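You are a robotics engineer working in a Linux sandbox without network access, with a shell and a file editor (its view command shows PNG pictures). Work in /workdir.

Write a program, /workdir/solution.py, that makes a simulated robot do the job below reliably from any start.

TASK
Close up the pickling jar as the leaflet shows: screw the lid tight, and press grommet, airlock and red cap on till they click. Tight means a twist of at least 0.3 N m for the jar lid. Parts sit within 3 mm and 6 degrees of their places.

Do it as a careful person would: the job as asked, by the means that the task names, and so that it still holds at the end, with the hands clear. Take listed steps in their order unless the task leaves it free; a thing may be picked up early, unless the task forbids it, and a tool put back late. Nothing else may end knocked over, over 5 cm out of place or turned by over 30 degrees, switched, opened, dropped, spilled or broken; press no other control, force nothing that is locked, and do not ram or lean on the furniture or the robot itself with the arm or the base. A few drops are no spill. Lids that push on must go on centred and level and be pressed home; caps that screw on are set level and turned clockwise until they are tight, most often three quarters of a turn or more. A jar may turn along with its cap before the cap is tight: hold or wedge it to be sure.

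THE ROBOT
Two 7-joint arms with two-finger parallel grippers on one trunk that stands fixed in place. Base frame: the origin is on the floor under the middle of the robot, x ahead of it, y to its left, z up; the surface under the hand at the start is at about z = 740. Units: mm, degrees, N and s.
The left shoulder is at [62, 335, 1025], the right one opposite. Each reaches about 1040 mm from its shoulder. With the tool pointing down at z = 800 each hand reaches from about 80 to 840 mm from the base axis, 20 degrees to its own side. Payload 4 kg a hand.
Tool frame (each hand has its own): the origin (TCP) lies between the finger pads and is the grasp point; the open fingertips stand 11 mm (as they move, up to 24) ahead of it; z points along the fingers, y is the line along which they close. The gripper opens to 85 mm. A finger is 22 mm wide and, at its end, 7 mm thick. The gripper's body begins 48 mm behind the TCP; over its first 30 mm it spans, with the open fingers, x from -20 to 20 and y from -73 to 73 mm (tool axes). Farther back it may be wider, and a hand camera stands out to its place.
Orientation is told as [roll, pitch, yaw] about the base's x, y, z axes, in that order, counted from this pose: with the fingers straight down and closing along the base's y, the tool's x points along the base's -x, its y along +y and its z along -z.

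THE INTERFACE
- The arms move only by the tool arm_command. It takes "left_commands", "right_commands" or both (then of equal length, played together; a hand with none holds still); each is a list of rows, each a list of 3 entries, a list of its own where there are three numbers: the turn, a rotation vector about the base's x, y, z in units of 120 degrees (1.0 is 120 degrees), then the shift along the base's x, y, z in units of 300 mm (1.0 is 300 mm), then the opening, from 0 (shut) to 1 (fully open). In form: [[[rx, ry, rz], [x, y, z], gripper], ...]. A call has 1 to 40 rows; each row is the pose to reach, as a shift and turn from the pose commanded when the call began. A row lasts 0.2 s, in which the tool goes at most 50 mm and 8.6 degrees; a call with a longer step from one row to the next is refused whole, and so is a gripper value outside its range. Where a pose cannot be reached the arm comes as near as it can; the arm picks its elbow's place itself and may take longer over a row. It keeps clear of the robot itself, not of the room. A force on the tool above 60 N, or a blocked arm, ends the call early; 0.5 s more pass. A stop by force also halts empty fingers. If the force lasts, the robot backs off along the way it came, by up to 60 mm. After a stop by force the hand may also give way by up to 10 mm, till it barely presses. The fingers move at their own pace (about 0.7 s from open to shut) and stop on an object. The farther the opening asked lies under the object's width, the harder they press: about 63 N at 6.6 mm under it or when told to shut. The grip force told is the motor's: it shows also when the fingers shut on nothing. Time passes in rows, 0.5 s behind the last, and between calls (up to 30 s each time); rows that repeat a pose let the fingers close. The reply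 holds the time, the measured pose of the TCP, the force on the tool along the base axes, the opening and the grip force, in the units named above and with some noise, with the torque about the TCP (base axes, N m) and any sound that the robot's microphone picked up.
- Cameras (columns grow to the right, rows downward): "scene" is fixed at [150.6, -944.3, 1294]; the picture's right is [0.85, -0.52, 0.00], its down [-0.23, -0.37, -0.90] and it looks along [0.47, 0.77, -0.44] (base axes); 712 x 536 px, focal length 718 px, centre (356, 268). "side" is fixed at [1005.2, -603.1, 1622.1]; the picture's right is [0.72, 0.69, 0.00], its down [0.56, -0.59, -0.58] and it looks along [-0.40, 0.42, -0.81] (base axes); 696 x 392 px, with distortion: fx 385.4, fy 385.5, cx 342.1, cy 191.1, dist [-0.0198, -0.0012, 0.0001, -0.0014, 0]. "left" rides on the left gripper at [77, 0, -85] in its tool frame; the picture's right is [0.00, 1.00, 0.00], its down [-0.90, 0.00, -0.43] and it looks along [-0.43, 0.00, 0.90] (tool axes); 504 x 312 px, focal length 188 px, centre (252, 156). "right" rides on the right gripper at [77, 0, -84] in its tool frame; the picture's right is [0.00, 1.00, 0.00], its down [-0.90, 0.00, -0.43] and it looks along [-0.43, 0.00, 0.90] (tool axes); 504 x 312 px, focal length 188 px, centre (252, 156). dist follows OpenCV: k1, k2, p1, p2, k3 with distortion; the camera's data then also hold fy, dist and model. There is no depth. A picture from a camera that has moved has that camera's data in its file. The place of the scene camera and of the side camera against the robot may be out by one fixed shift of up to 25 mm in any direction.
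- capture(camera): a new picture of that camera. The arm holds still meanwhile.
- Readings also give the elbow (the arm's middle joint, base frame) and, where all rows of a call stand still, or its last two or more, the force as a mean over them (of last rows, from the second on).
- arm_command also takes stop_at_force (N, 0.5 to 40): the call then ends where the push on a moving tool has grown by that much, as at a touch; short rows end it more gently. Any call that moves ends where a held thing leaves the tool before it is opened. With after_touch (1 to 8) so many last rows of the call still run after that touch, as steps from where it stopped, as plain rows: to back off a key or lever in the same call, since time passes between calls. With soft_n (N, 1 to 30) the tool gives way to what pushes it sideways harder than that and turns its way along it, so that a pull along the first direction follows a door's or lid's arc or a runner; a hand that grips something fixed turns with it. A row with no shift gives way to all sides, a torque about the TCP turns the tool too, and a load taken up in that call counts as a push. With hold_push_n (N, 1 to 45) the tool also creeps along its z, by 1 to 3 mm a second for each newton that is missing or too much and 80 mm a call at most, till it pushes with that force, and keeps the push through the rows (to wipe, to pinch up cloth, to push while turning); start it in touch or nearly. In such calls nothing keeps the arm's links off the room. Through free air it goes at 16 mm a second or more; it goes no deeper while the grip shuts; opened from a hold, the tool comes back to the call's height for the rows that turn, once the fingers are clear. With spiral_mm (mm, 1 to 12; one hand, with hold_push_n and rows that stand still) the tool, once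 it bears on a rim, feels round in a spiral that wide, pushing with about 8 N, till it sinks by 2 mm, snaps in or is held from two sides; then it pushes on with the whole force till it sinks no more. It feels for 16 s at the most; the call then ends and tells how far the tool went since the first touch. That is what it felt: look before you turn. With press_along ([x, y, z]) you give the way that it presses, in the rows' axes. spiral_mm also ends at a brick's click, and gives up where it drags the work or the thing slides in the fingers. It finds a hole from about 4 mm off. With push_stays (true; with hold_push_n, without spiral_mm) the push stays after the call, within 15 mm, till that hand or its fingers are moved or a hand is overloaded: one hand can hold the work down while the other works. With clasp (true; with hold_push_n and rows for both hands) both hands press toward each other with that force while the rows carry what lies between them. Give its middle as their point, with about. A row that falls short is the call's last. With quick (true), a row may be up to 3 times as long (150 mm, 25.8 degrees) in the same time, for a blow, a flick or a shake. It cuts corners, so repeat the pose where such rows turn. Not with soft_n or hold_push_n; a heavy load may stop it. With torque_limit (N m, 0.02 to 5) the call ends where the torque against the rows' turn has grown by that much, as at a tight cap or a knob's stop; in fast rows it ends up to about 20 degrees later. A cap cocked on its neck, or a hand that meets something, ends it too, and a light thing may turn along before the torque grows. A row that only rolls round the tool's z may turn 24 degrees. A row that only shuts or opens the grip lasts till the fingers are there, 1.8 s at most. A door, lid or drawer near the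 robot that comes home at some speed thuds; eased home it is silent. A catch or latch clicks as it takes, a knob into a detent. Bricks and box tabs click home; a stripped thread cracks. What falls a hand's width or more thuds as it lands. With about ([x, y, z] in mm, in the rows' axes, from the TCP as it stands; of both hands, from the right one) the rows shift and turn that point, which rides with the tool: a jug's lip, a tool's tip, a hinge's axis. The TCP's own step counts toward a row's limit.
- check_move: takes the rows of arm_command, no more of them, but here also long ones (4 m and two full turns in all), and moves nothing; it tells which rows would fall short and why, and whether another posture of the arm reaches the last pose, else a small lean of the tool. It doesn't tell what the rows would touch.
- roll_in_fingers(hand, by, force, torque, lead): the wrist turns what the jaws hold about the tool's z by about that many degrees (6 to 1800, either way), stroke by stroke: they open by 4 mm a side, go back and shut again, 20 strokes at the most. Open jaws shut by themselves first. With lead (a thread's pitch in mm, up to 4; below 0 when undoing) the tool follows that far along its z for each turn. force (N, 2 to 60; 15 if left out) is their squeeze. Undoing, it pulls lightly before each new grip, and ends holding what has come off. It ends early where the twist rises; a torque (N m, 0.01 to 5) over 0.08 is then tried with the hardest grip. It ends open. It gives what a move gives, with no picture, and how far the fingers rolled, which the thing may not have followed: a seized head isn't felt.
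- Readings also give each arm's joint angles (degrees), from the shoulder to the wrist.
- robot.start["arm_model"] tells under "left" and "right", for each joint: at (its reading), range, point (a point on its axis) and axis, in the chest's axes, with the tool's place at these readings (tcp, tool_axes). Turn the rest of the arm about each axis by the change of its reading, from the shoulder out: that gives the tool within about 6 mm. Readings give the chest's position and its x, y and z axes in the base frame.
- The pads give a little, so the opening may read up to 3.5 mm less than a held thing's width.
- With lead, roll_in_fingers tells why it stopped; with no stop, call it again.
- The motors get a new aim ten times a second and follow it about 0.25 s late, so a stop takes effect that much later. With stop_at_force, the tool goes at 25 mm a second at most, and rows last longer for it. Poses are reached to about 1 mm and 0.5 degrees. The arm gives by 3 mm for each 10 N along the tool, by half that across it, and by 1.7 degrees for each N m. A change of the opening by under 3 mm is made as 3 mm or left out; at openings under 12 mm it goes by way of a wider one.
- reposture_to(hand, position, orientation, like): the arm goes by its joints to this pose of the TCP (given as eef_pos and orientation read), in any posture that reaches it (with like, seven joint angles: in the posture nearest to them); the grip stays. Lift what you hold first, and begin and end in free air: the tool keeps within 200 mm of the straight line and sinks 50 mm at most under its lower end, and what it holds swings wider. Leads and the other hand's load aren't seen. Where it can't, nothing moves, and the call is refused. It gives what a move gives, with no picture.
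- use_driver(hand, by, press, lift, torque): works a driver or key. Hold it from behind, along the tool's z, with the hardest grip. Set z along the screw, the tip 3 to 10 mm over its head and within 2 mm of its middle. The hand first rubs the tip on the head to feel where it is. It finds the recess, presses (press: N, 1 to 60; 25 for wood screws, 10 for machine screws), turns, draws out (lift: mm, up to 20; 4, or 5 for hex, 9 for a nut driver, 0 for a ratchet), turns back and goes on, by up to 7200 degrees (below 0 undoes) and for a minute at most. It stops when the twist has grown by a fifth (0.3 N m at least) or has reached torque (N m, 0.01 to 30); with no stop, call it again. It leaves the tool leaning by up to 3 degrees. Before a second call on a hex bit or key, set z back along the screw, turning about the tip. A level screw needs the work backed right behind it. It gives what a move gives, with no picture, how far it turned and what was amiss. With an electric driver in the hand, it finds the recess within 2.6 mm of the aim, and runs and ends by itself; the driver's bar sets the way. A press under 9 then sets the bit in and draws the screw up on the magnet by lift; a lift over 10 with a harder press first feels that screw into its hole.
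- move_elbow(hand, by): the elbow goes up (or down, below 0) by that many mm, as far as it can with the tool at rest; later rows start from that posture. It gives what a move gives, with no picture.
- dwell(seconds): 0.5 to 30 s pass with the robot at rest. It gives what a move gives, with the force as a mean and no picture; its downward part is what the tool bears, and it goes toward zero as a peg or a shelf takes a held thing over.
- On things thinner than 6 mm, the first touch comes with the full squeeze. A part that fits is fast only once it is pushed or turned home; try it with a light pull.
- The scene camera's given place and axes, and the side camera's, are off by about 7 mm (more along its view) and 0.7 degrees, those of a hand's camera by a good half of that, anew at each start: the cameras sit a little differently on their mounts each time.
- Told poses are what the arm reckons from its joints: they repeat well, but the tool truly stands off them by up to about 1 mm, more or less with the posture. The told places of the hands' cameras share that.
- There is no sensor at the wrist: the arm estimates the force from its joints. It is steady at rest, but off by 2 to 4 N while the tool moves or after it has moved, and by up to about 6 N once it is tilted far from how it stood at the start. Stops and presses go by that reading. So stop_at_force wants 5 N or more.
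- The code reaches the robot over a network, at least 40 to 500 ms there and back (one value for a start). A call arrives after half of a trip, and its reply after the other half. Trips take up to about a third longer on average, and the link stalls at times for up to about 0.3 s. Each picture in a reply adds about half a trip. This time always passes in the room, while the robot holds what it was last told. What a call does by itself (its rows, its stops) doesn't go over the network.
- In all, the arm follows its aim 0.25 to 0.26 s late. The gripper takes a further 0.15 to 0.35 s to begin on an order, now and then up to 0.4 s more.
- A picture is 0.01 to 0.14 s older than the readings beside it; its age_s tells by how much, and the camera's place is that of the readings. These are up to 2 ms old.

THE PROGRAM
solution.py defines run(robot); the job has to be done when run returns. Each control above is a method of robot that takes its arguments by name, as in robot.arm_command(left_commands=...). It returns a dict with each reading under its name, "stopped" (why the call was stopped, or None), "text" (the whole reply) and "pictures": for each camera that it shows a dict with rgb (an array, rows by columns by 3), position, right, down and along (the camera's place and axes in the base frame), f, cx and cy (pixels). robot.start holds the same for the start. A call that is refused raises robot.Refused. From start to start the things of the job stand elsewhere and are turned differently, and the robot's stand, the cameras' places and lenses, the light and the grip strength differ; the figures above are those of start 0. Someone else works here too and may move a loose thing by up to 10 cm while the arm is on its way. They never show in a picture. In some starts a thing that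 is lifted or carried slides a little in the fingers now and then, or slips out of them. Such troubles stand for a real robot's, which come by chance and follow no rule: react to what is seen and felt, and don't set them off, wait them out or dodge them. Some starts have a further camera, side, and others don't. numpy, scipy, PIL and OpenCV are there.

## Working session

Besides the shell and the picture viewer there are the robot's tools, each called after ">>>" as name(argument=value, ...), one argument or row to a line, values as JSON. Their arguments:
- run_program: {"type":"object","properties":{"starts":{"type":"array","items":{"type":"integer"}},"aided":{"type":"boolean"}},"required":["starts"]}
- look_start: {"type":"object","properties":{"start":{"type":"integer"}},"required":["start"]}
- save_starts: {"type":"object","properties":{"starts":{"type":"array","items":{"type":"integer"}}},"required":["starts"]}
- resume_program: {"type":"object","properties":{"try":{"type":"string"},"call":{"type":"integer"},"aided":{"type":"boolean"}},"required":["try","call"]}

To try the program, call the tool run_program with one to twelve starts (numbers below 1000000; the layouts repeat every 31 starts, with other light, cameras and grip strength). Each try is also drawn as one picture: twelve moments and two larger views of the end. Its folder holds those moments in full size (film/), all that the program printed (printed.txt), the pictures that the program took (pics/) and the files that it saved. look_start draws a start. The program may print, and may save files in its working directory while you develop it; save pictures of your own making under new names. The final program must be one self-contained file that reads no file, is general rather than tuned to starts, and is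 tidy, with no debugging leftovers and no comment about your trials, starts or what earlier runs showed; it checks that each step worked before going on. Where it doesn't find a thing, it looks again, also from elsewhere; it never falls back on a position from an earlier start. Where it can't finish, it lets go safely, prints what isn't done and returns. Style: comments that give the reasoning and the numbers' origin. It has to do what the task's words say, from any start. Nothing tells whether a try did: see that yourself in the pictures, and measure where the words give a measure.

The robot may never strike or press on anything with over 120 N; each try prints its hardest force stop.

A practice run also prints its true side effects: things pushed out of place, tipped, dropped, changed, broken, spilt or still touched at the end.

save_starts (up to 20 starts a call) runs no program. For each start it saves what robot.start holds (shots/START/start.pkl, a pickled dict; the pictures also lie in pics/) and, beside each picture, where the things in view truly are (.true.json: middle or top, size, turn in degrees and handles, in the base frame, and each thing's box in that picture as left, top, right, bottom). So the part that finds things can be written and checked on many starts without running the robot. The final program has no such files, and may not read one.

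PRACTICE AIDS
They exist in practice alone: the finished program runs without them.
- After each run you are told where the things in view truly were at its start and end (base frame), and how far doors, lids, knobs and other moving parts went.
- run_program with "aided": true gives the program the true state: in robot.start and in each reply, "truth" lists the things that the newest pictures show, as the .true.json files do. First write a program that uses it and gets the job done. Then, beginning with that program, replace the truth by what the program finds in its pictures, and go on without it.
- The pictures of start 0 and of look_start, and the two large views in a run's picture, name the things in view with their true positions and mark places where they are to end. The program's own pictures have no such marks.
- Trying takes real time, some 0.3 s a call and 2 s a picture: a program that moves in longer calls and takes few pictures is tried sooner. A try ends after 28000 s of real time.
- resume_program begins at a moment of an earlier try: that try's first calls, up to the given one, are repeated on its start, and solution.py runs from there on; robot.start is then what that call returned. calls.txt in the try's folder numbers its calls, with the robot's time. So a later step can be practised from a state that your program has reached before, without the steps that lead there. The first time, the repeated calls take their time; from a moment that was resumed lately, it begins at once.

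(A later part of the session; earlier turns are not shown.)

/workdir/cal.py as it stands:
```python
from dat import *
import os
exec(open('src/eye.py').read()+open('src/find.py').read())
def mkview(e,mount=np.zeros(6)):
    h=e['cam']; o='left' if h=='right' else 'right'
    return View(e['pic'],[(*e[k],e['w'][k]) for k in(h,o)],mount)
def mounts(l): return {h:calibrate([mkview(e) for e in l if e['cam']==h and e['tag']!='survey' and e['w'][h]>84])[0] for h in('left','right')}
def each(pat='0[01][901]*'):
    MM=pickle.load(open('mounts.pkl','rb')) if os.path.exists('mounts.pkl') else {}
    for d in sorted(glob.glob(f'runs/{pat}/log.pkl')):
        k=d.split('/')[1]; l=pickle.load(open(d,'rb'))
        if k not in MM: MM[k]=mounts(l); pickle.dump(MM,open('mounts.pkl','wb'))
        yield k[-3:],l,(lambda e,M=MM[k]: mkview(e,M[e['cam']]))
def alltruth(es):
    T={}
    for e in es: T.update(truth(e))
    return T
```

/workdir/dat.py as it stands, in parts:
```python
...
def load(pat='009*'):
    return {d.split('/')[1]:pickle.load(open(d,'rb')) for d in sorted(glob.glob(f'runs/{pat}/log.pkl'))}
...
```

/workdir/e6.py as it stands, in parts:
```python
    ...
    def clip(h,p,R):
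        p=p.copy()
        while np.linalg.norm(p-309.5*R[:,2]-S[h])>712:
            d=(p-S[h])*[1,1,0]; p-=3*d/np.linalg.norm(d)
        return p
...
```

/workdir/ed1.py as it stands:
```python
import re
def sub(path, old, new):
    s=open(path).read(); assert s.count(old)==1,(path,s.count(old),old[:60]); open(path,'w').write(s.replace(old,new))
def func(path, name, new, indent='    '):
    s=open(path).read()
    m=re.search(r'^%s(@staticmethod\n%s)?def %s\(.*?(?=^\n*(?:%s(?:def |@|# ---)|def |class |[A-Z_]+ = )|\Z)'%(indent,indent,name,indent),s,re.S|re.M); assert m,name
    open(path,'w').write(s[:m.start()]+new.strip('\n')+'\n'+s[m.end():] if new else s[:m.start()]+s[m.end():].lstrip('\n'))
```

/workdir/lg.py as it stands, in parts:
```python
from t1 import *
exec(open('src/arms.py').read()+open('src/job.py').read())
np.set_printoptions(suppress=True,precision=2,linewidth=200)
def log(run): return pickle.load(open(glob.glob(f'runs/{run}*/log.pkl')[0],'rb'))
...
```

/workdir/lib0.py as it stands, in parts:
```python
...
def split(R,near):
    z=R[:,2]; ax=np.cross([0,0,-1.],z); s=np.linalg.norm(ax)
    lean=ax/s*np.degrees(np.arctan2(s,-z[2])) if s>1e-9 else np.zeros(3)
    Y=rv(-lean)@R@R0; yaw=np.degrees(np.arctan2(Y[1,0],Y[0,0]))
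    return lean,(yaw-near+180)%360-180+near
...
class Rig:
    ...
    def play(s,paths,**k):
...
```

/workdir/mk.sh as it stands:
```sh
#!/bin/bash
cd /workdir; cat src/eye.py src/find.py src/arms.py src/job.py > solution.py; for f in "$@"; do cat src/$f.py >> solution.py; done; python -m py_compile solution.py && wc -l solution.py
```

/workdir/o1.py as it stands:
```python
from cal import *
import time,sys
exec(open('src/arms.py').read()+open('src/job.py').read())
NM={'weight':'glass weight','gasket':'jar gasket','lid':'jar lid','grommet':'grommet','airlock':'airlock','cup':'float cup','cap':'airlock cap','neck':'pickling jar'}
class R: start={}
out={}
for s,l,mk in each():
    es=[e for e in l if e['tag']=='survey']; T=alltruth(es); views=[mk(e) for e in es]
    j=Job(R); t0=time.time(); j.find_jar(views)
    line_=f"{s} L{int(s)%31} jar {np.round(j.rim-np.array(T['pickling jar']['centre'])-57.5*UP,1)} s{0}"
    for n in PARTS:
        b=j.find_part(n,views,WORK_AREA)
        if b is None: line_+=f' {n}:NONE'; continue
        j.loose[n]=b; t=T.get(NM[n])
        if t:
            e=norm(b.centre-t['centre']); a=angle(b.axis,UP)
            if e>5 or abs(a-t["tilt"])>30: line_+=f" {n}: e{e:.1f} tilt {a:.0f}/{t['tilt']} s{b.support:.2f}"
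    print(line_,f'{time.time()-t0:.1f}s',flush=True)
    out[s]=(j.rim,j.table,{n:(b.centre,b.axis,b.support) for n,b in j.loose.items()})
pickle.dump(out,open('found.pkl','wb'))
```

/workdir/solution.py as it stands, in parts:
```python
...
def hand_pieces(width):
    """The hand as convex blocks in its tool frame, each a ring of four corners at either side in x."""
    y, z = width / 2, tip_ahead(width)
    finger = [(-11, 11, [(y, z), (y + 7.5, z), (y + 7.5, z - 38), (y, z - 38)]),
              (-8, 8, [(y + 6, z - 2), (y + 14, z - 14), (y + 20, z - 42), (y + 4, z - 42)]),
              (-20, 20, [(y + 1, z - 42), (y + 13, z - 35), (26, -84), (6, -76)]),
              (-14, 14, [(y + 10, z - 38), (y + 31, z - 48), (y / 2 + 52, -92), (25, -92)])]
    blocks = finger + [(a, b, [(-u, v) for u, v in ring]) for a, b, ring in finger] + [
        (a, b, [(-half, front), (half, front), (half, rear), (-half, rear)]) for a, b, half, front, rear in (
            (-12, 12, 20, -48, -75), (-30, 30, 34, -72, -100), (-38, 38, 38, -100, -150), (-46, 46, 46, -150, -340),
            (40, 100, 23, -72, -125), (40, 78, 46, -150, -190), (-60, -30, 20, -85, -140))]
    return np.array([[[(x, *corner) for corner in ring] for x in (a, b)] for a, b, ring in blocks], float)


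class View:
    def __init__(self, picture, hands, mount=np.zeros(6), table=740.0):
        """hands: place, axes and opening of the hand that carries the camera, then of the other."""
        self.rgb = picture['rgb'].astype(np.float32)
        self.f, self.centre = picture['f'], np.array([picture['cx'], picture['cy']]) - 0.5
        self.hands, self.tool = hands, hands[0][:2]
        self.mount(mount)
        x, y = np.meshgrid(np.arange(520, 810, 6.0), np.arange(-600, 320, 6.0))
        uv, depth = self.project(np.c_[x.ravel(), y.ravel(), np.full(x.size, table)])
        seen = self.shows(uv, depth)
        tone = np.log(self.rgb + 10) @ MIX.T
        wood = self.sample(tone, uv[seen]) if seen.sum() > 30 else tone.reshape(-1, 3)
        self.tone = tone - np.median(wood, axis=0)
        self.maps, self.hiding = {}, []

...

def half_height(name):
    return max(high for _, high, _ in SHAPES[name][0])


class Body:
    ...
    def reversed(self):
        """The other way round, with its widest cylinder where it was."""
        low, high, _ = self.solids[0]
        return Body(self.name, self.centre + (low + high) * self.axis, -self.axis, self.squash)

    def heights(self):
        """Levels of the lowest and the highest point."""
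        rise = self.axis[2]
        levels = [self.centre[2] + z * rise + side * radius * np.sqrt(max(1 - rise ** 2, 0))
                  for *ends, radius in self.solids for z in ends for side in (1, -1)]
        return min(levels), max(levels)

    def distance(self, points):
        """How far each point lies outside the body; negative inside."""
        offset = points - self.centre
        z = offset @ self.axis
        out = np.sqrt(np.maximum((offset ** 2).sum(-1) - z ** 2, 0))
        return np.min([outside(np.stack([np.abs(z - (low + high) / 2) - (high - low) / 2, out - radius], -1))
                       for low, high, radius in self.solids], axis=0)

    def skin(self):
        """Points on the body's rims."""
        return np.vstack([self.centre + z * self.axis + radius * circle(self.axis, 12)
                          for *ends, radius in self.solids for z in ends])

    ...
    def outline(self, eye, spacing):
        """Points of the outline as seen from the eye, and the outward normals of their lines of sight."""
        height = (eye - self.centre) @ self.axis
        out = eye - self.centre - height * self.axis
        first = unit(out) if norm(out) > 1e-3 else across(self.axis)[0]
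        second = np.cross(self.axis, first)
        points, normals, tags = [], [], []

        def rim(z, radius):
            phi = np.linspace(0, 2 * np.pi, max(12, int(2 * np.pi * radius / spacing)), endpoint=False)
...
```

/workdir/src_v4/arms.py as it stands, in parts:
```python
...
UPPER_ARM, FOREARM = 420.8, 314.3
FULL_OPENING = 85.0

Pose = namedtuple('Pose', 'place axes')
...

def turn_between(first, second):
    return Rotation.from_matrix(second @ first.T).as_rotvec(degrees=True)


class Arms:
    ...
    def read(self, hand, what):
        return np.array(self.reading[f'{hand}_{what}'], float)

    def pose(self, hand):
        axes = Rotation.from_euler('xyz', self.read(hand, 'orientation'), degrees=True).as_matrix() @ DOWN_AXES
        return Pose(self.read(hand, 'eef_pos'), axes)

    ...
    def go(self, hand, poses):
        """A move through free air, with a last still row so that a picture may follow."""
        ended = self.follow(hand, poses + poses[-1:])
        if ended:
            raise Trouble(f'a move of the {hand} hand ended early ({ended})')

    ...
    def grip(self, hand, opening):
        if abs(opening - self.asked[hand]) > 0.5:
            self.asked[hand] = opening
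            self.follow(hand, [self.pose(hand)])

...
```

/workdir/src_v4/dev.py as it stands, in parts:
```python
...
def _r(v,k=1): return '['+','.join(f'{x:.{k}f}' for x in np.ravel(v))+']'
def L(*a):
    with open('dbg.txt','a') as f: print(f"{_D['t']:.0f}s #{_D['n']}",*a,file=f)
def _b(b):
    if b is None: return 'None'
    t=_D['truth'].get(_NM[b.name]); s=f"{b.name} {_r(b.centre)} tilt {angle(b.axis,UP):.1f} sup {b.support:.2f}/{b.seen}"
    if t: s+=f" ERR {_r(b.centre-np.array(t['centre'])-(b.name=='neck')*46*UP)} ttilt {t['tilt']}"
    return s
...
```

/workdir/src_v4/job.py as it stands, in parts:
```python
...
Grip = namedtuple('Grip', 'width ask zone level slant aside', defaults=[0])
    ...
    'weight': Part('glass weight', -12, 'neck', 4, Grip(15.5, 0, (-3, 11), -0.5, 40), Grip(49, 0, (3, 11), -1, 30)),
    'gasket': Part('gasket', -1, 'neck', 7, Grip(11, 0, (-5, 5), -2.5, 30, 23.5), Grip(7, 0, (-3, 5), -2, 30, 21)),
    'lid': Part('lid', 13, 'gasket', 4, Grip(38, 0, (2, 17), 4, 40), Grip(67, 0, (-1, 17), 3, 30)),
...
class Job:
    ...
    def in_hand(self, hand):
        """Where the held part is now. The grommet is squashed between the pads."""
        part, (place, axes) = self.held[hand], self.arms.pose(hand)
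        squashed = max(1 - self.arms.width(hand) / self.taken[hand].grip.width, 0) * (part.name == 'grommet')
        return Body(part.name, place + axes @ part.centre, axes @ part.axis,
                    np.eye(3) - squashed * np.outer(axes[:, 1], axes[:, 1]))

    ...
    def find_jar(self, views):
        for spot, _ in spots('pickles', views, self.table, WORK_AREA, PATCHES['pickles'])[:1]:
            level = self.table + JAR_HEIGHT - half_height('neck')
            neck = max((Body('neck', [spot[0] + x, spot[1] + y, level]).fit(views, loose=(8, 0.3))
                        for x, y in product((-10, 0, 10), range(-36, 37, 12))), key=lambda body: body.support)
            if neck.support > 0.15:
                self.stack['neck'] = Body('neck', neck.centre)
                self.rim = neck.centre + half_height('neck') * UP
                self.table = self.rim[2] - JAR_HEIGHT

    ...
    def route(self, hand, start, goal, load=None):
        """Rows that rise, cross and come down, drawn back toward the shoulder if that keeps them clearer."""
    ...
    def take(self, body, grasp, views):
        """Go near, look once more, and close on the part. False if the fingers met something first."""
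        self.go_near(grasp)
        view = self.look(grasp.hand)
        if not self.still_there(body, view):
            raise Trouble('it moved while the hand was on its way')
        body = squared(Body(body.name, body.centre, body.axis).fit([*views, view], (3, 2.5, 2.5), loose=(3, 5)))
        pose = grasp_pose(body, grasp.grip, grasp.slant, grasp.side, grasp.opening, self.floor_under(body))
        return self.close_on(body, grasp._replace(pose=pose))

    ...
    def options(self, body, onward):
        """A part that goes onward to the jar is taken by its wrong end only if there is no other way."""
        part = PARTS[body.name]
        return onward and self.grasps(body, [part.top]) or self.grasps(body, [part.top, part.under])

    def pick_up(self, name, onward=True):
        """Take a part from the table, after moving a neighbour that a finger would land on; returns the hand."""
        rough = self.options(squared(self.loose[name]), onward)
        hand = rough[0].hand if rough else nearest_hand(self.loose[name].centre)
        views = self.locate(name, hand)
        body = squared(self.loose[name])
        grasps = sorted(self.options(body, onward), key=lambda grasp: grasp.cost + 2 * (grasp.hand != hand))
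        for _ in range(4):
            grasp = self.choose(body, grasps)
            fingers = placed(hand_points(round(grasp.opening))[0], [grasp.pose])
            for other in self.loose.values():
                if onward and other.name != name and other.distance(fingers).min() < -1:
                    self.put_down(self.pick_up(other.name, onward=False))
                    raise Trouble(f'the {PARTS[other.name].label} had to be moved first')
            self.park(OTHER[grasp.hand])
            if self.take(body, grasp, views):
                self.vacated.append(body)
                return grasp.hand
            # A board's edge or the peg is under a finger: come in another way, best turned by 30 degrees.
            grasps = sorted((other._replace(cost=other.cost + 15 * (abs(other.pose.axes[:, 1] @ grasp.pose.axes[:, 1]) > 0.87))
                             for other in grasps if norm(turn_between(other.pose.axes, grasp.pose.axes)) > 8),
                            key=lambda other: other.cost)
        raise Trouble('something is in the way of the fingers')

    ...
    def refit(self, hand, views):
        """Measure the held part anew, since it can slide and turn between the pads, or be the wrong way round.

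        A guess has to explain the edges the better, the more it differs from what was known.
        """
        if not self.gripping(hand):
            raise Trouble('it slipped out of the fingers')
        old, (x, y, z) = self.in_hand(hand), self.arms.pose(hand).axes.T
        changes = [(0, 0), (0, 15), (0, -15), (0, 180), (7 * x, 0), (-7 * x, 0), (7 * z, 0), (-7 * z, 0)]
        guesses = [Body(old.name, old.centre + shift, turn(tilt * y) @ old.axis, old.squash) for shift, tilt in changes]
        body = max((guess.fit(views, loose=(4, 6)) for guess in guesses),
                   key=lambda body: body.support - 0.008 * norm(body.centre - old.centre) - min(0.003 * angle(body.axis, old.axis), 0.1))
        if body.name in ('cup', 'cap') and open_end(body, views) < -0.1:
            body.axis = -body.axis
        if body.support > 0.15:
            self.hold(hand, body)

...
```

```bash
cd /workdir; cat > src/eye.py <<'E'
"""Close up the pickling jar in the leaflet's order: weight, gasket, lid, grommet, airlock, float cup, red cap.

Everything is found with the two hand cameras, by laying the outlines of stacked cylinders on the edges in their
pictures. One hand brings a part over the jar while the other watches from the side. The lid counts as done when
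the twist is felt, a push fit when its click is heard. Units are mm, degrees and N, in the base frame.
"""
from collections import namedtuple
from contextlib import suppress
from functools import lru_cache
from itertools import cycle, product

import cv2
import numpy as np
from scipy import ndimage
from scipy.spatial.transform import Rotation


# ------------------------------------------------------------------ geometry

UP = np.array([0.0, 0.0, 1.0])


def norm(v):
    return float(np.linalg.norm(v))


def unit(v):
    return np.asarray(v, float) / max(norm(v), 1e-9)


def turn(vector):
    return Rotation.from_rotvec(np.asarray(vector, float), degrees=True).as_matrix()


def turn_between(first, second):
    return Rotation.from_matrix(second @ first.T).as_rotvec(degrees=True)


def angle(a, b):
    return float(np.degrees(np.arccos(np.clip(unit(a) @ unit(b), -1, 1))))


def heading(v):
    return float(np.degrees(np.arctan2(v[1], v[0])))


def toward(azimuth):
    return turn(azimuth * UP)[:, 0]


def across(axis):
    """Two directions at right angles to an axis and to each other."""
    first = unit(np.cross(axis, [1, 0, 0] if abs(axis[0]) < 0.8 else [0, 1, 0]))
    return first, np.cross(axis, first)


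def circle(axis, count):
    phi = np.linspace(0, 2 * np.pi, count, endpoint=False)
    return np.c_[np.cos(phi), np.sin(phi)] @ np.array(across(axis))


def outside(excess):
    """Distance from a box, negative within, given by how much a point exceeds it along each axis."""
    return np.linalg.norm(np.maximum(excess, 0), axis=-1) + np.minimum(excess.max(-1), 0)


# ------------------------------------------------------------------ the hand and its camera

FULL_OPENING = 85.0
# The camera on paper, in the tool frame; the rows are the picture's right, its down, and the line of sight.
CAMERA_PLACE = np.array([77.0, 0.0, -84.6])
CAMERA_AXES = np.array([[0, 1, 0], [-0.9026, 0, -0.4305], [-0.4305, 0, 0.9026]])


def tip_ahead(width):
    """The fingers swing on 57 mm links, so their tips stand from 11 mm (open) to 24 mm (shut) ahead of the TCP."""
    return -32.85 + np.sqrt(57.15 ** 2 - (width / 2 - 5.9) ** 2)


def hand_pieces(width):
    """The hand as convex blocks in its tool frame, each a ring of four corners at either side in x.

    Pads and palm are as the interface gives them; links, wrist and camera are boxed in from the pictures.
    """
    y, z = width / 2, tip_ahead(width)
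    finger = [(-11, 11, [(y, z), (y + 7.5, z), (y + 7.5, z - 38), (y, z - 38)]),
              (-8, 8, [(y + 6, z - 2), (y + 14, z - 14), (y + 20, z - 42), (y + 4, z - 42)]),
              (-20, 20, [(y + 1, z - 42), (y + 13, z - 35), (26, -84), (6, -76)]),
              (-14, 14, [(y + 10, z - 38), (y + 31, z - 48), (y / 2 + 52, -92), (25, -92)])]
    boxes = [(-12, 12, 20, -48, -75), (-30, 30, 34, -72, -100), (-38, 38, 38, -100, -150), (-46, 46, 46, -150, -340),
             (40, 100, 23, -72, -125), (40, 78, 46, -150, -190), (-60, -30, 20, -85, -140)]
    blocks = finger + [(a, b, [(-u, v) for u, v in ring]) for a, b, ring in finger]
    blocks += [(a, b, [(-half, front), (half, front), (half, rear), (-half, rear)])
               for a, b, half, front, rear in boxes]
    return np.array([[[(x, *corner) for corner in ring] for x in (a, b)] for a, b, ring in blocks], float)


# ------------------------------------------------------------------ pictures

# A pixel's tone is its red against blue, magenta against green, and brightness, as logarithms and less those of
# the table's wood in the same picture, which takes out exposure and colour cast.
TONE = np.array([[0.5, 0, -0.5], [0.5, -1, 0.5], [1 / 3, 1 / 3, 1 / 3]], np.float32)
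# Mean and spread of each thing's tone, as measured on it in the hand cameras' pictures.
COLOURS = {
    'wood': ((0.0, 0.0, 0.0), (0.10, 0.035, 0.35)),
    'other': ((-0.2, 0.0, 0.0), (0.5, 0.35, 1.0)),
    'pickles': ((-0.12, -0.13, -0.35), (0.10, 0.06, 0.35)),
    'neck': ((-0.29, -0.10, 0.05), (0.09, 0.045, 0.35)),
    'weight': ((-0.40, -0.15, 0.15), (0.07, 0.05, 0.3)),
    'gasket': ((0.42, 0.15, -0.2), (0.14, 0.09, 0.3)),
    'lid': ((-0.29, 0.04, 0.55), (0.055, 0.035, 0.25)),
    'grommet': ((-0.3, 0.06, -1.3), (0.10, 0.06, 0.45)),
    'airlock': ((-0.36, 0.02, 0.35), (0.12, 0.035, 0.35)),
    'cup': ((0.62, -0.65, -0.1), (0.25, 0.22, 0.35)),
    'cap': ((0.35, 0.62, -0.35), (0.22, 0.2, 0.4)),
}


def density(tone, colour):
    """How likely a tone is on a thing: Student's law, whose long tails allow for glints and shadows."""
    mean, spread = COLOURS[colour]
    far = (((tone - np.float32(mean)) / np.float32(spread)) ** 2).sum(-1)
    return (1 + far / 8) ** -5.5 / np.prod(spread)


class View:
    """A hand camera's picture, with the camera's pose and with what stands in its way."""

    def __init__(self, picture, hands, mount=np.zeros(6), table=740.0):
        """hands: place, axes and opening of the hand that carries the camera, then of the other."""
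        self.rgb = picture['rgb'].astype(np.float32)
        self.f, self.centre = picture['f'], np.array([picture['cx'], picture['cy']]) - 0.5
        self.hands, self.tool = hands, hands[0][:2]
        self.mount(mount)
        # The middle of the table top is mostly bare, so its median tone is the wood's.
        x, y = np.meshgrid(np.arange(520, 810, 6.0), np.arange(-600, 320, 6.0))
        uv, depth = self.project(np.c_[x.ravel(), y.ravel(), np.full(x.size, table)])
        seen = self.shows(uv, depth)
        tone = np.log(self.rgb + 10) @ TONE.T
        wood = self.sample(tone, uv[seen]) if seen.sum() > 30 else tone.reshape(-1, 3)
        self.tone = tone - np.median(wood, axis=0)
        self.maps, self.hiding = {}, []

    def mount(self, mount):
        """Place the camera with this shift and twist on its mount, and mask both hands in the picture."""
        place, axes = self.tool
        self.place = place + axes @ (CAMERA_PLACE + mount[:3])
        self.axes = CAMERA_AXES @ (axes @ turn(mount[3:])).T
        self.masked = np.zeros(self.rgb.shape[:2], np.uint8)
        for place, axes, width in self.hands:
            for piece in hand_pieces(width):
                uv, depth = self.project(place + piece.reshape(-1, 3) @ axes.T)
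                if depth.min() > 8:
                    cv2.fillConvexPoly(self.masked, cv2.convexHull(np.round(uv).astype(np.int32)), 1)
        self.masked = cv2.dilate(self.masked, np.ones((3, 3), np.uint8))

    def project(self, points):
        local = (points - self.place) @ self.axes.T
        depth = local[..., 2]
        return local[..., :2] * (self.f / np.maximum(depth, 1.0))[..., None] + self.centre, depth

    def shows(self, uv, depth):
        rows, columns = self.masked.shape
        inside = (depth > 20) & np.all((uv > 1) & (uv < [columns - 2, rows - 2]), axis=-1)
        u, v = np.moveaxis(np.where(inside[..., None], np.round(uv), 0).astype(int), -1, 0)
        return inside & (self.masked[v, u] == 0)

    @staticmethod
    def sample(image, uv):
        grid = (uv if uv.ndim == 3 else uv[:, None]).astype(np.float32)
        values = cv2.remap(image, grid, None, cv2.INTER_LINEAR, borderMode=cv2.BORDER_REPLICATE)
        return values if uv.ndim == 3 else values[:, 0]

    def likeness(self, colour):
        """For each pixel, the chance that it shows this thing rather than what usually surrounds it."""
        if colour not in self.maps:
            own = density(self.tone, colour)
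            rest = density(self.tone, 'other') + 2 * density(self.tone, 'wood') * (colour != 'wood')
            if colour == 'neck':
                rest += density(self.tone, 'pickles')
            self.maps[colour] = (own / (own + rest)).astype(np.float32)
        return self.maps[colour]


def seek_edges(view, inside, uv, normal, reach):
    """For each outline point, the offset of the likeliest edge along its normal (px), and its merit (0 to 1).

    A good edge is steep, with the thing's colour 2 px inside it and not 2 px outside. Shadows and wood grain
    change brightness alone, so that counts for less than hue.
    """
    steps = np.arange(-reach - 3, reach + 3.1, 0.5)
    probes = uv[:, None] + steps[None, :, None] * normal[:, None]
    colour = view.sample(view.rgb, probes) @ TONE.T * np.float32([1, 1, 0.6])
    slope = 2 * np.linalg.norm(ndimage.gaussian_filter1d(colour, 1.3, axis=1, order=1), axis=2)
    like = ndimage.uniform_filter1d(view.sample(inside, probes), 4, axis=1)
    mid = slice(6, -6)
    peak = (slope[:, mid] >= slope[:, 5:-7]) & (slope[:, mid] > slope[:, 7:-5])
    merit = peak * slope[:, mid] / (slope[:, mid] + 3) * like[:, 2:-10] * (1 - 0.8 * like[:, 11:-1])
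    best = np.argmax(merit * np.exp(-0.5 * (steps[mid] / (0.8 * reach)) ** 2), axis=1)
    rows = np.arange(len(uv))
    left, top, right = (slope[rows, best + k] for k in (5, 6, 7))
    vertex = np.clip(0.25 * (left - right) / np.minimum(left - 2 * top + right, -1e-6), -0.25, 0.25)
    return steps[mid][best] + vertex, merit[rows, best]


def settle(rows, offset, merit, spread, back, reach):
    """The least-squares step that lays an outline on its edges, and the offsets that remain.

    Stray edges are heeded less in each round. A spring pulls each unknown back, the softer the wider its spread.
    """
    stiff = 1 / np.square(spread)
    step = np.zeros(len(stiff))
    for scale in reach * np.array([2, 1, 0.5, 0.35]):
        weight = merit / (1 + ((offset - rows @ step) / scale) ** 2) ** 2
        step = np.linalg.solve(rows.T * weight @ rows + np.diag(stiff), rows.T * weight @ offset + stiff * back)
    return step, offset - rows @ step


# Straight edges of one open finger and its links that show against the table: their ends in the tool frame.
FINGER_EDGES = np.array([
    [(7.0, 42.62, 11.0), (-7.0, 42.62, 11.0)],
    [(-10.95, 42.66, 5.0), (-10.95, 42.66, -22.0)],
    [(9.75, 48.3, 9.3), (9.95, 43.9, 8.8)],
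    [(10.7, 13.25, -48.55), (10.55, 8.75, -48.5)],
    [(17.2, 29.1, -49.35), (17.15, 22.65, -56.85)]])


def calibrate(views):
    """Shift and twist of a camera on its mount, from its own open fingers, and the share of edges that agree.

    The mount is off by about 4 mm and 0.4 degrees, while the fits leave only about a millimetre of play.
    """
    share = np.linspace(0, 1, 8)[:, None]
    edges = [(side, first, last) for side in (1, -1) for first, last in FINGER_EDGES * [1, side, 1]]
    points = np.vstack([first + share * (last - first) for _, first, last in edges])
    ways = np.repeat([side * (first - last) for side, first, last in edges], len(share), axis=0)

    def outline(view):
        place, axes = view.tool
        world = place + points @ axes.T
        normals = np.cross(ways @ axes.T, world - view.place)
        flat = normals @ view.axes[:2].T
        size = np.linalg.norm(flat, axis=1)[:, None]
        uv, depth = view.project(world)
        return world, uv, flat / size, normals / size * (view.f / depth)[:, None]

    # First the shift, up to three times the usual, that puts the most wood just outside the fingers.
    grid = np.mgrid[-12:12.1:1.5, -12:12.1:1.5, -12:12.1:1.5].reshape(3, -1).T
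    contrast = -(grid ** 2).sum(1) / 50
    for view in views:
        view.mount(np.zeros(6))
        world, _, normal, _ = outline(view)
        uv, _ = view.project(world - (grid @ view.tool[1].T)[:, None])
        wood = cv2.GaussianBlur(view.likeness('wood'), (0, 0), 1.0)
        contrast += (view.sample(wood, uv + 2 * normal) - view.sample(wood, uv - 2 * normal)).sum(1)
    mount = np.r_[grid[np.argmax(contrast)], 0, 0, 0]
    spread = np.array([3, 3, 3, 0.25, 0.25, 0.25]) / 0.3       # per axis, against an edge's error of 0.3 px
    for reach in (5, 4, 3, 2, 2):
        found = []
        for view in views:
            view.mount(mount)
            world, uv, normal, gain = outline(view)
            offset, merit = seek_edges(view, 0.8 - 0.6 * view.likeness('wood'), uv, normal, reach)
            rows = -np.c_[gain @ view.tool[1], np.radians(np.cross(world - view.place, gain) @ view.tool[1])]
            inside = uv[:, 1] < len(view.rgb) - 5
            found.append((rows[inside], offset[inside], merit[inside]))
        step, left = settle(*map(np.concatenate, zip(*found)), spread, -mount, reach)
        mount += step
    return mount, float(np.mean(np.abs(left) < 0.5))


# ------------------------------------------------------------------ round things

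# Each thing as cylinders (from, to, radius) along its axis from its middle, the widest first, and the mouths of
# its bores (level, radius). The axis points up in the finished jar. Sizes are measured from the outlines.
SHAPES = {
    'neck': ([(-11.5, 11.5, 29.1)], [(11.5, 25.5)]),
    'weight': ([(-8.5, -3, 24.1), (-3, 11, 7.5)], []),
    'gasket': ([(3, 5, 29.1), (-5, 3, 24)], [(5, 21.1), (-5, 21.1)]),
    'lid': ([(-17, 1.4, 33.4), (1.4, 17, 18.3)], [(17, 8.3)]),
    'grommet': ([(1.2, 8.5, 11.3), (-8.5, 1.2, 7.8)], []),
    'airlock': ([(-15.2, 39.5, 16.2), (-39.5, -15.2, 4.2)], []),
    'cup': ([(-16.4, 16.4, 10.3)], []),
    'cap': ([(-5.5, 5, 19.9)], []),
}


def half_height(name):
    return max(high for _, high, _ in SHAPES[name][0])


class Body:
    """A thing at a pose. Its support, from 0 to 1, tells how much of its outline the last fit found."""

    def __init__(self, name, centre, axis=UP, squash=np.eye(3), support=0.0):
        self.name, self.centre, self.axis = name, np.array(centre, float), unit(axis)
        self.squash, self.support = squash, support
        self.solids, self.mouths = SHAPES[name]

    def reversed(self):
        """The other way round, with its widest cylinder where it was."""
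        low, high, _ = self.solids[0]
        return Body(self.name, self.centre + (low + high) * self.axis, -self.axis, self.squash)

    def squared(self):
        """Exactly on end or on its side, if within 6 degrees: that is the fit's error, and most parts lie flat."""
        tilt, axis = min(angle(self.axis, UP), angle(self.axis, -UP)), self.axis
        if not 6 < tilt < 84:
            axis = axis * ([0, 0, 1] if tilt < 45 else [1, 1, 0])
        return Body(self.name, self.centre, axis, self.squash, self.support)

    def heights(self):
        """Levels of the lowest and the highest point."""
        rise = self.axis[2]
        levels = [self.centre[2] + z * rise + side * radius * np.sqrt(max(1 - rise ** 2, 0))
                  for *ends, radius in self.solids for z in ends for side in (1, -1)]
        return min(levels), max(levels)

    def distance(self, points):
        """How far each point lies outside the body; negative inside."""
        offset = points - self.centre
        z = offset @ self.axis
        out = np.sqrt(np.maximum((offset ** 2).sum(-1) - z ** 2, 0))
        return np.min([outside(np.stack([np.abs(z - (low + high) / 2) - (high - low) / 2, out - radius], -1))
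                       for low, high, radius in self.solids], axis=0)

    def skin(self):
        """Points on the body's rims."""
        return np.vstack([self.centre + z * self.axis + radius * circle(self.axis, 12)
                          for *ends, radius in self.solids for z in ends])

    def crossed(self, eye, points, solid, margin, front=False):
        """Which rays from the eye through the points meet one of the cylinders (with front: before the point)."""
        low, high, radius = solid
        start, way = eye - self.centre, points - eye
        z, dz = start @ self.axis, way @ self.axis
        dz = np.where(np.abs(dz) < 1e-6, 1e-6, dz)
        ends = np.sort([(low - margin - z) / dz, (high + margin - z) / dz], axis=0)
        if front:
            ends[1] = np.minimum(ends[1], 1.0)
        start, way = start - z * self.axis, way - np.outer(dz, self.axis)
        t = np.clip(-(way @ start) / np.maximum((way ** 2).sum(1), 1e-9), ends[0], ends[1])
        return (ends[0] < ends[1]) & (np.linalg.norm(start + t[:, None] * way, axis=1) < radius + margin)

    def outline(self, eye, spacing):
        """Points of the outline as seen from the eye, and the outward normals of their lines of sight."""
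        height = (eye - self.centre) @ self.axis
        out = eye - self.centre - height * self.axis
        first = unit(out) if norm(out) > 1e-3 else across(self.axis)[0]
        second = np.cross(self.axis, first)
        points, normals = [], []

        def rim(z, radius):
            phi = np.linspace(0, 2 * np.pi, max(12, int(2 * np.pi * radius / spacing)), endpoint=False)
            radial = np.outer(np.cos(phi), first) + np.outer(np.sin(phi), second)
            ring = self.centre + z * self.axis + radius * radial
            return ring, np.cross(np.cross(self.axis, radial), ring - eye), radial

        for i, (low, high, radius) in enumerate(self.solids):
            own = []
            for z, sign in ((high, 1), (low, -1)):
                # A rim belongs to the outline where either its end face or its wall faces the eye, but not both.
                ring, normal, radial = rim(z, radius)
                keep = (radial @ out > radius) != (sign * (height - z) > 0)
                outward = np.sign((normal * (radial + sign * self.axis)).sum(1))[:, None]
                own.append((ring[keep], (normal * outward)[keep]))
            if norm(out) > 1.05 * radius:
                cos = radius / norm(out)
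                z = np.arange(low + 1, high - 0.5, spacing * norm(eye - self.centre) / norm(out))
                for sin in np.sqrt(1 - cos ** 2) * np.array([1, -1]):
                    radial = cos * first + sin * second
                    own.append((self.centre + np.outer(z, self.axis) + radius * radial, np.tile(radial, (len(z), 1))))
            ring, normal = map(np.vstack, zip(*own))
            keep = np.ones(len(ring), bool)
            for other in self.solids[:i] + self.solids[i + 1:]:
                keep &= ~self.crossed(eye, ring, other, 0.3)
            points.append(ring[keep])
            normals.append(normal[keep])
        for z, radius in self.mouths:
            if np.sign(z) * (height - z) > 0.3 * norm(out):
                ring, normal, radial = rim(z, radius)
                points.append(ring)
                normals.append(-normal * np.sign((normal * radial).sum(1))[:, None])
        return np.vstack(points), np.vstack(normals)

    def edges(self, view, reach):
        """Visible outline points 2.5 px apart, the px they move per mm, and their edges' offsets and merits."""
        swell = np.linalg.inv(self.squash)
        eye = self.centre + swell @ (view.place - self.centre)
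        points, normals = self.outline(eye, 2.5 * norm(self.centre - view.place) / view.f)
        points, normals = self.centre + (points - self.centre) @ self.squash, normals @ swell
        uv, depth = view.project(points)
        keep = view.shows(uv, depth)
        for other in view.hiding:
            for solid in other.solids * (other.name != self.name):
                keep &= ~other.crossed(view.place, points, solid, 2.0, front=True)
        points, normals, uv, depth = points[keep], normals[keep], uv[keep], depth[keep]
        if len(points) < 4:
            return None
        flat = normals @ view.axes[:2].T
        size = np.maximum(np.linalg.norm(flat, axis=1), 1e-9)[:, None]
        offset, merit = seek_edges(view, view.likeness(self.name), uv, flat / size, reach)
        return points, normals / size * (view.f / depth)[:, None], offset, merit

    def fit(self, views, reaches, loose=(10.0, 20.0)):
        """Move onto the edges, sought within each reach (px) in turn; loose: the mm and degrees it may be off."""
        centre, axis = self.centre, self.axis
        spread = np.repeat([loose[0], np.radians(loose[1])], [3, 2])
        self.support = 0.0
        for reach in reaches:
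            found = [edges for edges in (self.edges(view, reach) for view in views) if edges]
            if not found:
                return self
            points, gain, offset, merit = map(np.concatenate, zip(*found))
            tips = np.array(across(self.axis))
            rows = np.c_[gain, np.cross(points - self.centre, gain) @ tips.T]
            back = np.r_[centre - self.centre, tips @ np.cross(self.axis, axis)]
            step, left = settle(rows, offset, merit, spread, back, reach)
            self.centre = self.centre + step[:3]
            self.axis = turn(np.degrees(step[3:] @ tips)) @ self.axis
        self.support = float(np.mean(merit * np.exp(-0.5 * (left / 0.7) ** 2)))
        return self
E
python - <<'E'
from ed1 import *
J='src/job.py'
sub('src/arms.py',"FULL_OPENING = 85.0\n","DOWN_AXES = np.diag([-1.0, 1.0, -1.0])      # the tool's axes at the orientation [0, 0, 0]\n")
func('src/arms.py','turn_between','',indent='')
func(J,'squared','',indent='')
sub(J,"body = squared(Body(body.name, body.centre, body.axis).fit([*views, view], (3, 2.5, 2.5), loose=(3, 5)))","body = Body(body.name, body.centre, body.axis).fit([*views, view], (3, 2.5, 2.5), loose=(3, 5)).squared()")
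sub(J,"self.options(squared(self.loose[name]), onward)","self.options(self.loose[name].squared(), onward)")
sub(J,"body = squared(self.loose[name])","body = self.loose[name].squared()")
sub(J,".fit(views, loose=(8, 0.3))",".fit(views, WIDE, loose=(8, 0.3))")
s=open(J).read(); s=s.replace("guess.fit(views, loose=(4, 6))","guess.fit(views, WIDE, loose=(4, 6))"); open(J,'w').write(s)
sub('src/eye.py',"def half_height(name):","# How far an edge is sought (px) in each round of a fit, from a rough guess.\nWIDE = (8, 8, 6, 4, 3, 2.5, 2.5)\n\n\ndef half_height(name):")
sub('src/eye.py',"}\n\n\n# How far an edge","}\n# How far an edge")
sub(J,"Grip(7, 0, (-3, 5), -2, 30, 21)","Grip(9, 0, (-3, 5), -2, 30, 22)")
sub('src/dev.py',"/{b.seen}","")
sub('lg.py',"/{b.seen}","")
E
grep -n "\.fit(" src/*.py | grep -v eye_v1 | cut -c1-170; grep -n "\.hand\b" src/find.py src/job.py | grep -i view; cat t1.py; sed -n 55,75p src/arms.py
```

```text
src/dev.py:56:_wrap('refit',lambda s,r,h,v:L('refit',len(v),_b(s.in_hand(h).fit(v,(2.5,),loose=(.01,.01))),'tool',_r(s.held[h].centre),f'{angle(s.held[h].axis,-UP):.1f}')
src/dev.py:57:_wrap('line_up',lambda s,r,n,own,side:L('line_up',n,'rim',_r(s.rim),'true',_D['truth'].get(_NM[n],{}).get('centre'),'side',_r(side.place-s._p),'sup',*[f'{Bo
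src/find.py:54:    best = max((body.fit(views, (7, 7, 5, 4, 3, 2.5)) for body in guesses), key=merit)
src/find.py:55:    return max((body.fit(views, (5, 4, 3, 2.5, 2.5)) for body in (best, best.reversed())), key=merit)
src/job.py:143:            neck = max((Body('neck', [spot[0] + x, spot[1] + y, level]).fit(views, WIDE, loose=(8, 0.3))
src/job.py:199:        again = Body(body.name, body.centre, body.axis).fit([view], (5, 4, 3, 2.5), loose=(2, 4))
src/job.py:359:        body = Body(body.name, body.centre, body.axis).fit([*views, view], (3, 2.5, 2.5), loose=(3, 5)).squared()
src/job.py:489:        body = max((guess.fit(views, WIDE, loose=(4, 6)) for guess in guesses),
src/job.py:512:        near = Body(name, base.centre).fit(own, reaches, loose=(1.0, 0.2))
src/job.py:513:        both = Body(name, near.centre).fit([*own, side], reaches, loose=(1.0, 0.2))
src/job.py:518:        far = Body(name, base.centre).fit([side], reaches, loose=(0.7, 0.2))
src/job.py:673:        body = max((guess.fit(views, WIDE, loose=(4, 6)) for guess in guesses),
src/job.py:356:        view = self.look(grasp.hand)
from cal import *
NM={'weight':'glass weight','gasket':'jar gasket','lid':'jar lid','grommet':'grommet','airlock':'airlock','cup':'float cup','cap':'airlock cap','neck':'pickling jar'}
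def draw(v,b,size=180,hiding=(),zoom=None):
    uv,z=v.project(b.centre); s=zoom or (max(max(2*r for _,_,r in b.solids),max(h for _,h,_ in b.solids)*2)*1.15+18)*v.f/z
    s=max(8,min(int(s),400)); k=size/s
    im=cv2.resize(cv2.getRectSubPix(v.rgb[...,::-1].copy(),(s,s),tuple(map(float,uv))),(size,size),interpolation=cv2.INTER_CUBIC).clip(0,255).astype('u1')
    e=b.edges(v,2.5)
    if e:
        for p,n,o,m in zip(e[4],e[5],e[2],e[3]):
            q=(p-uv)*k+size/2-.5; cv2.circle(im,tuple((q*16).astype(int)),12,(0,255,0) if abs(o)<.8 and m>.3 else (255,0,255),-1,cv2.LINE_AA,4)
    return im
def axes_for(tilt):
    if tilt<40: return [UP]
    if tilt>140: return [-UP]
    return [(np.cos(a),np.sin(a),0) for a in np.radians(np.arange(0,360,30))]
if __name__=='__main__':
  import time
  D=load(); ims=[]
  for k,l in list(D.items())[:8]:
    for n,N in NM.items():
        es=[e for e in l if e['tag'].endswith(N)] if n!='neck' else [l[1],l[-1]]
        t=truth(es[-1])[N]; c=np.array(t['centre'])
        if n=='neck': c[2]=842.5
        vs=[mkview(e) for e in es]; t0=time.time()
        b=max((Body(n,c,a).fit(vs) for a in axes_for(t['tilt'])),key=lambda b:b.support)
        print(k[-3:],n,np.round(b.centre-c,1),round(angle(b.axis,UP),1),t['tilt'],round(b.support,2),round(time.time()-t0,2)) if k[-1] in '45' else 0
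        ims+=[draw(v,b,120) for v in vs]
  grid(ims,16)
    """The tool's lean (a rotation vector), and its twist from 'camera away from the shoulder'.

    Joint 7 ends at 175 degrees either side of that, so no move may twist through 180.
    """
    lean = unit(np.cross(-UP, pose.axes[:, 2])) * angle(-UP, pose.axes[:, 2])
    twist = heading(turn(-lean) @ pose.axes[:, 0]) - heading(pose.place - SHOULDERS[hand])
    return lean, (twist + 180) % 360 - 180


def line(hand, start, goal, step=40.0):
    """Rows from one pose to another, each under the interface's 50 mm and 8.6 degrees."""
    ends = []
    for pose in (start, goal):
        lean, twist = lean_and_twist(hand, pose)
        ends.append(np.r_[pose.place, lean, twist + heading(pose.place - SHOULDERS[hand])])
    way = ends[1] - ends[0]
    count = int(max(norm(way[:3]) / step, (norm(way[3:6]) + abs(way[6])) / 8)) + 1
    return [Pose(row[:3], turn(row[3:6]) @ leaning(0, row[6])) for row in np.linspace(*ends, count + 1)[1:]]


class Arms:
```

```bash
cd /workdir; python - <<'E'
from ed1 import *
sub('t1.py',"for p,n,o,m in zip(e[4],e[5],e[2],e[3]):","for p,o,m in zip(v.project(e[0])[0],e[2],e[3]):")
E
cp found.pkl found_old.pkl; python o1.py | grep ':'; python - <<'E'
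import pickle,numpy as np
a,b=pickle.load(open('/workdir/found_old.pkl','rb')),pickle.load(open('/workdir/found.pkl','rb'))
print(max(np.abs(a[s][0]-b[s][0]).max() for s in a), max(np.abs(a[s][2][n][0]-b[s][2][n][0]).max() for s in a for n in a[s][2]))
E
python - <<'E'
import sys; sys.path.insert(0,'/workdir')
from cal import *
MM=pickle.load(open('mounts.pkl','rb'))
for d in sorted(glob.glob('runs/009*/log.pkl'))[:4]:
    l=pickle.load(open(d,'rb')); m=mounts(l); k=d.split('/')[1]
    print(k,[np.abs(m[h]-MM[k][h]).max().round(3) for h in m])
E
python stub.py | head -3
```

```text
130 L6 jar [ 1.1  0.3 -2.3] s0 gasket: e7.4 tilt 175/0 s0.39 9.8s
142 L18 jar [ 0.4  1.4 -1.8] s0 grommet: e3.4 tilt 30/0 s0.57 4.8s
148 L24 jar [-0.3 -0.1 -1.3] s0 gasket: e5.3 tilt 9/0 s0.33 10.0s
152 L28 jar [-0.8 -0.9  1.3] s0 weight: e5.6 tilt 3/0 s0.46 18.9s
0.004661663242814029 0.2401488452275089
009_start124 [np.float64(0.0), np.float64(0.0)]
009_start125 [np.float64(0.0), np.float64(0.0)]
009_start126 [np.float64(0.0), np.float64(0.0)]
009_start127 [np.float64(0.0), np.float64(0.0)]
weight right 10 taker slant 30 z [ 0.5  -0.86  0.08] x [ 0.87  0.5  -0.04] bend -90 gap 3.4 low 910 [ 0.5   0.   -0.87]
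weight right 10 taker slant 30 z [ 0.5  -0.86  0.08] x [ 0.87  0.5  -0.04] bend -90 gap 3.4 low 910 [ 0.5  -0.   -0.87]
gasket left 10 taker slant 10 z [0.17 0.98 0.09] x [ 0.98 -0.17 -0.02] bend -91 gap 2.2 low 886 [ 0.17 -0.   -0.98]
```

```bash
cd /workdir; python - <<'E'
s=open('src/dev.py').read()
s=s[:s.index("_FLIP={")]
s+='''
# test hook: let a carried part go part-way along its n-th carry, as if it had slipped
_DROP=dict(_DROPS.get(_S,{})); _tr=Job.travel; _N={}
def travel(self,hand,goal):
    n=self.held[hand].name if hand in self.held else None
    if n in _DROP:
        _N[n]=_N.get(n,0)+1
        if _N[n]==_DROP[n][0]:
            a=self.arms; rows=self.route(hand,a.pose(hand),goal,self.held[hand]); k=max(1,int(len(rows)*_DROP[n][1]))
            a.go(hand,rows[:k]); ask=a.asked[hand]; L('-- DROP',n,_r(self.in_hand(hand).centre))
            a.grip(hand,min(a.width(hand)+25,85)); a.grip(hand,ask); del _DROP[n]
    return _tr(self,hand,goal)
Job.travel=travel
'''
s=s.replace("_S=int(","_DROPS={}\n_S=int(")
open('src/dev.py','w').write(s)
E
./mk.sh dev
```

```text
1633 solution.py
```

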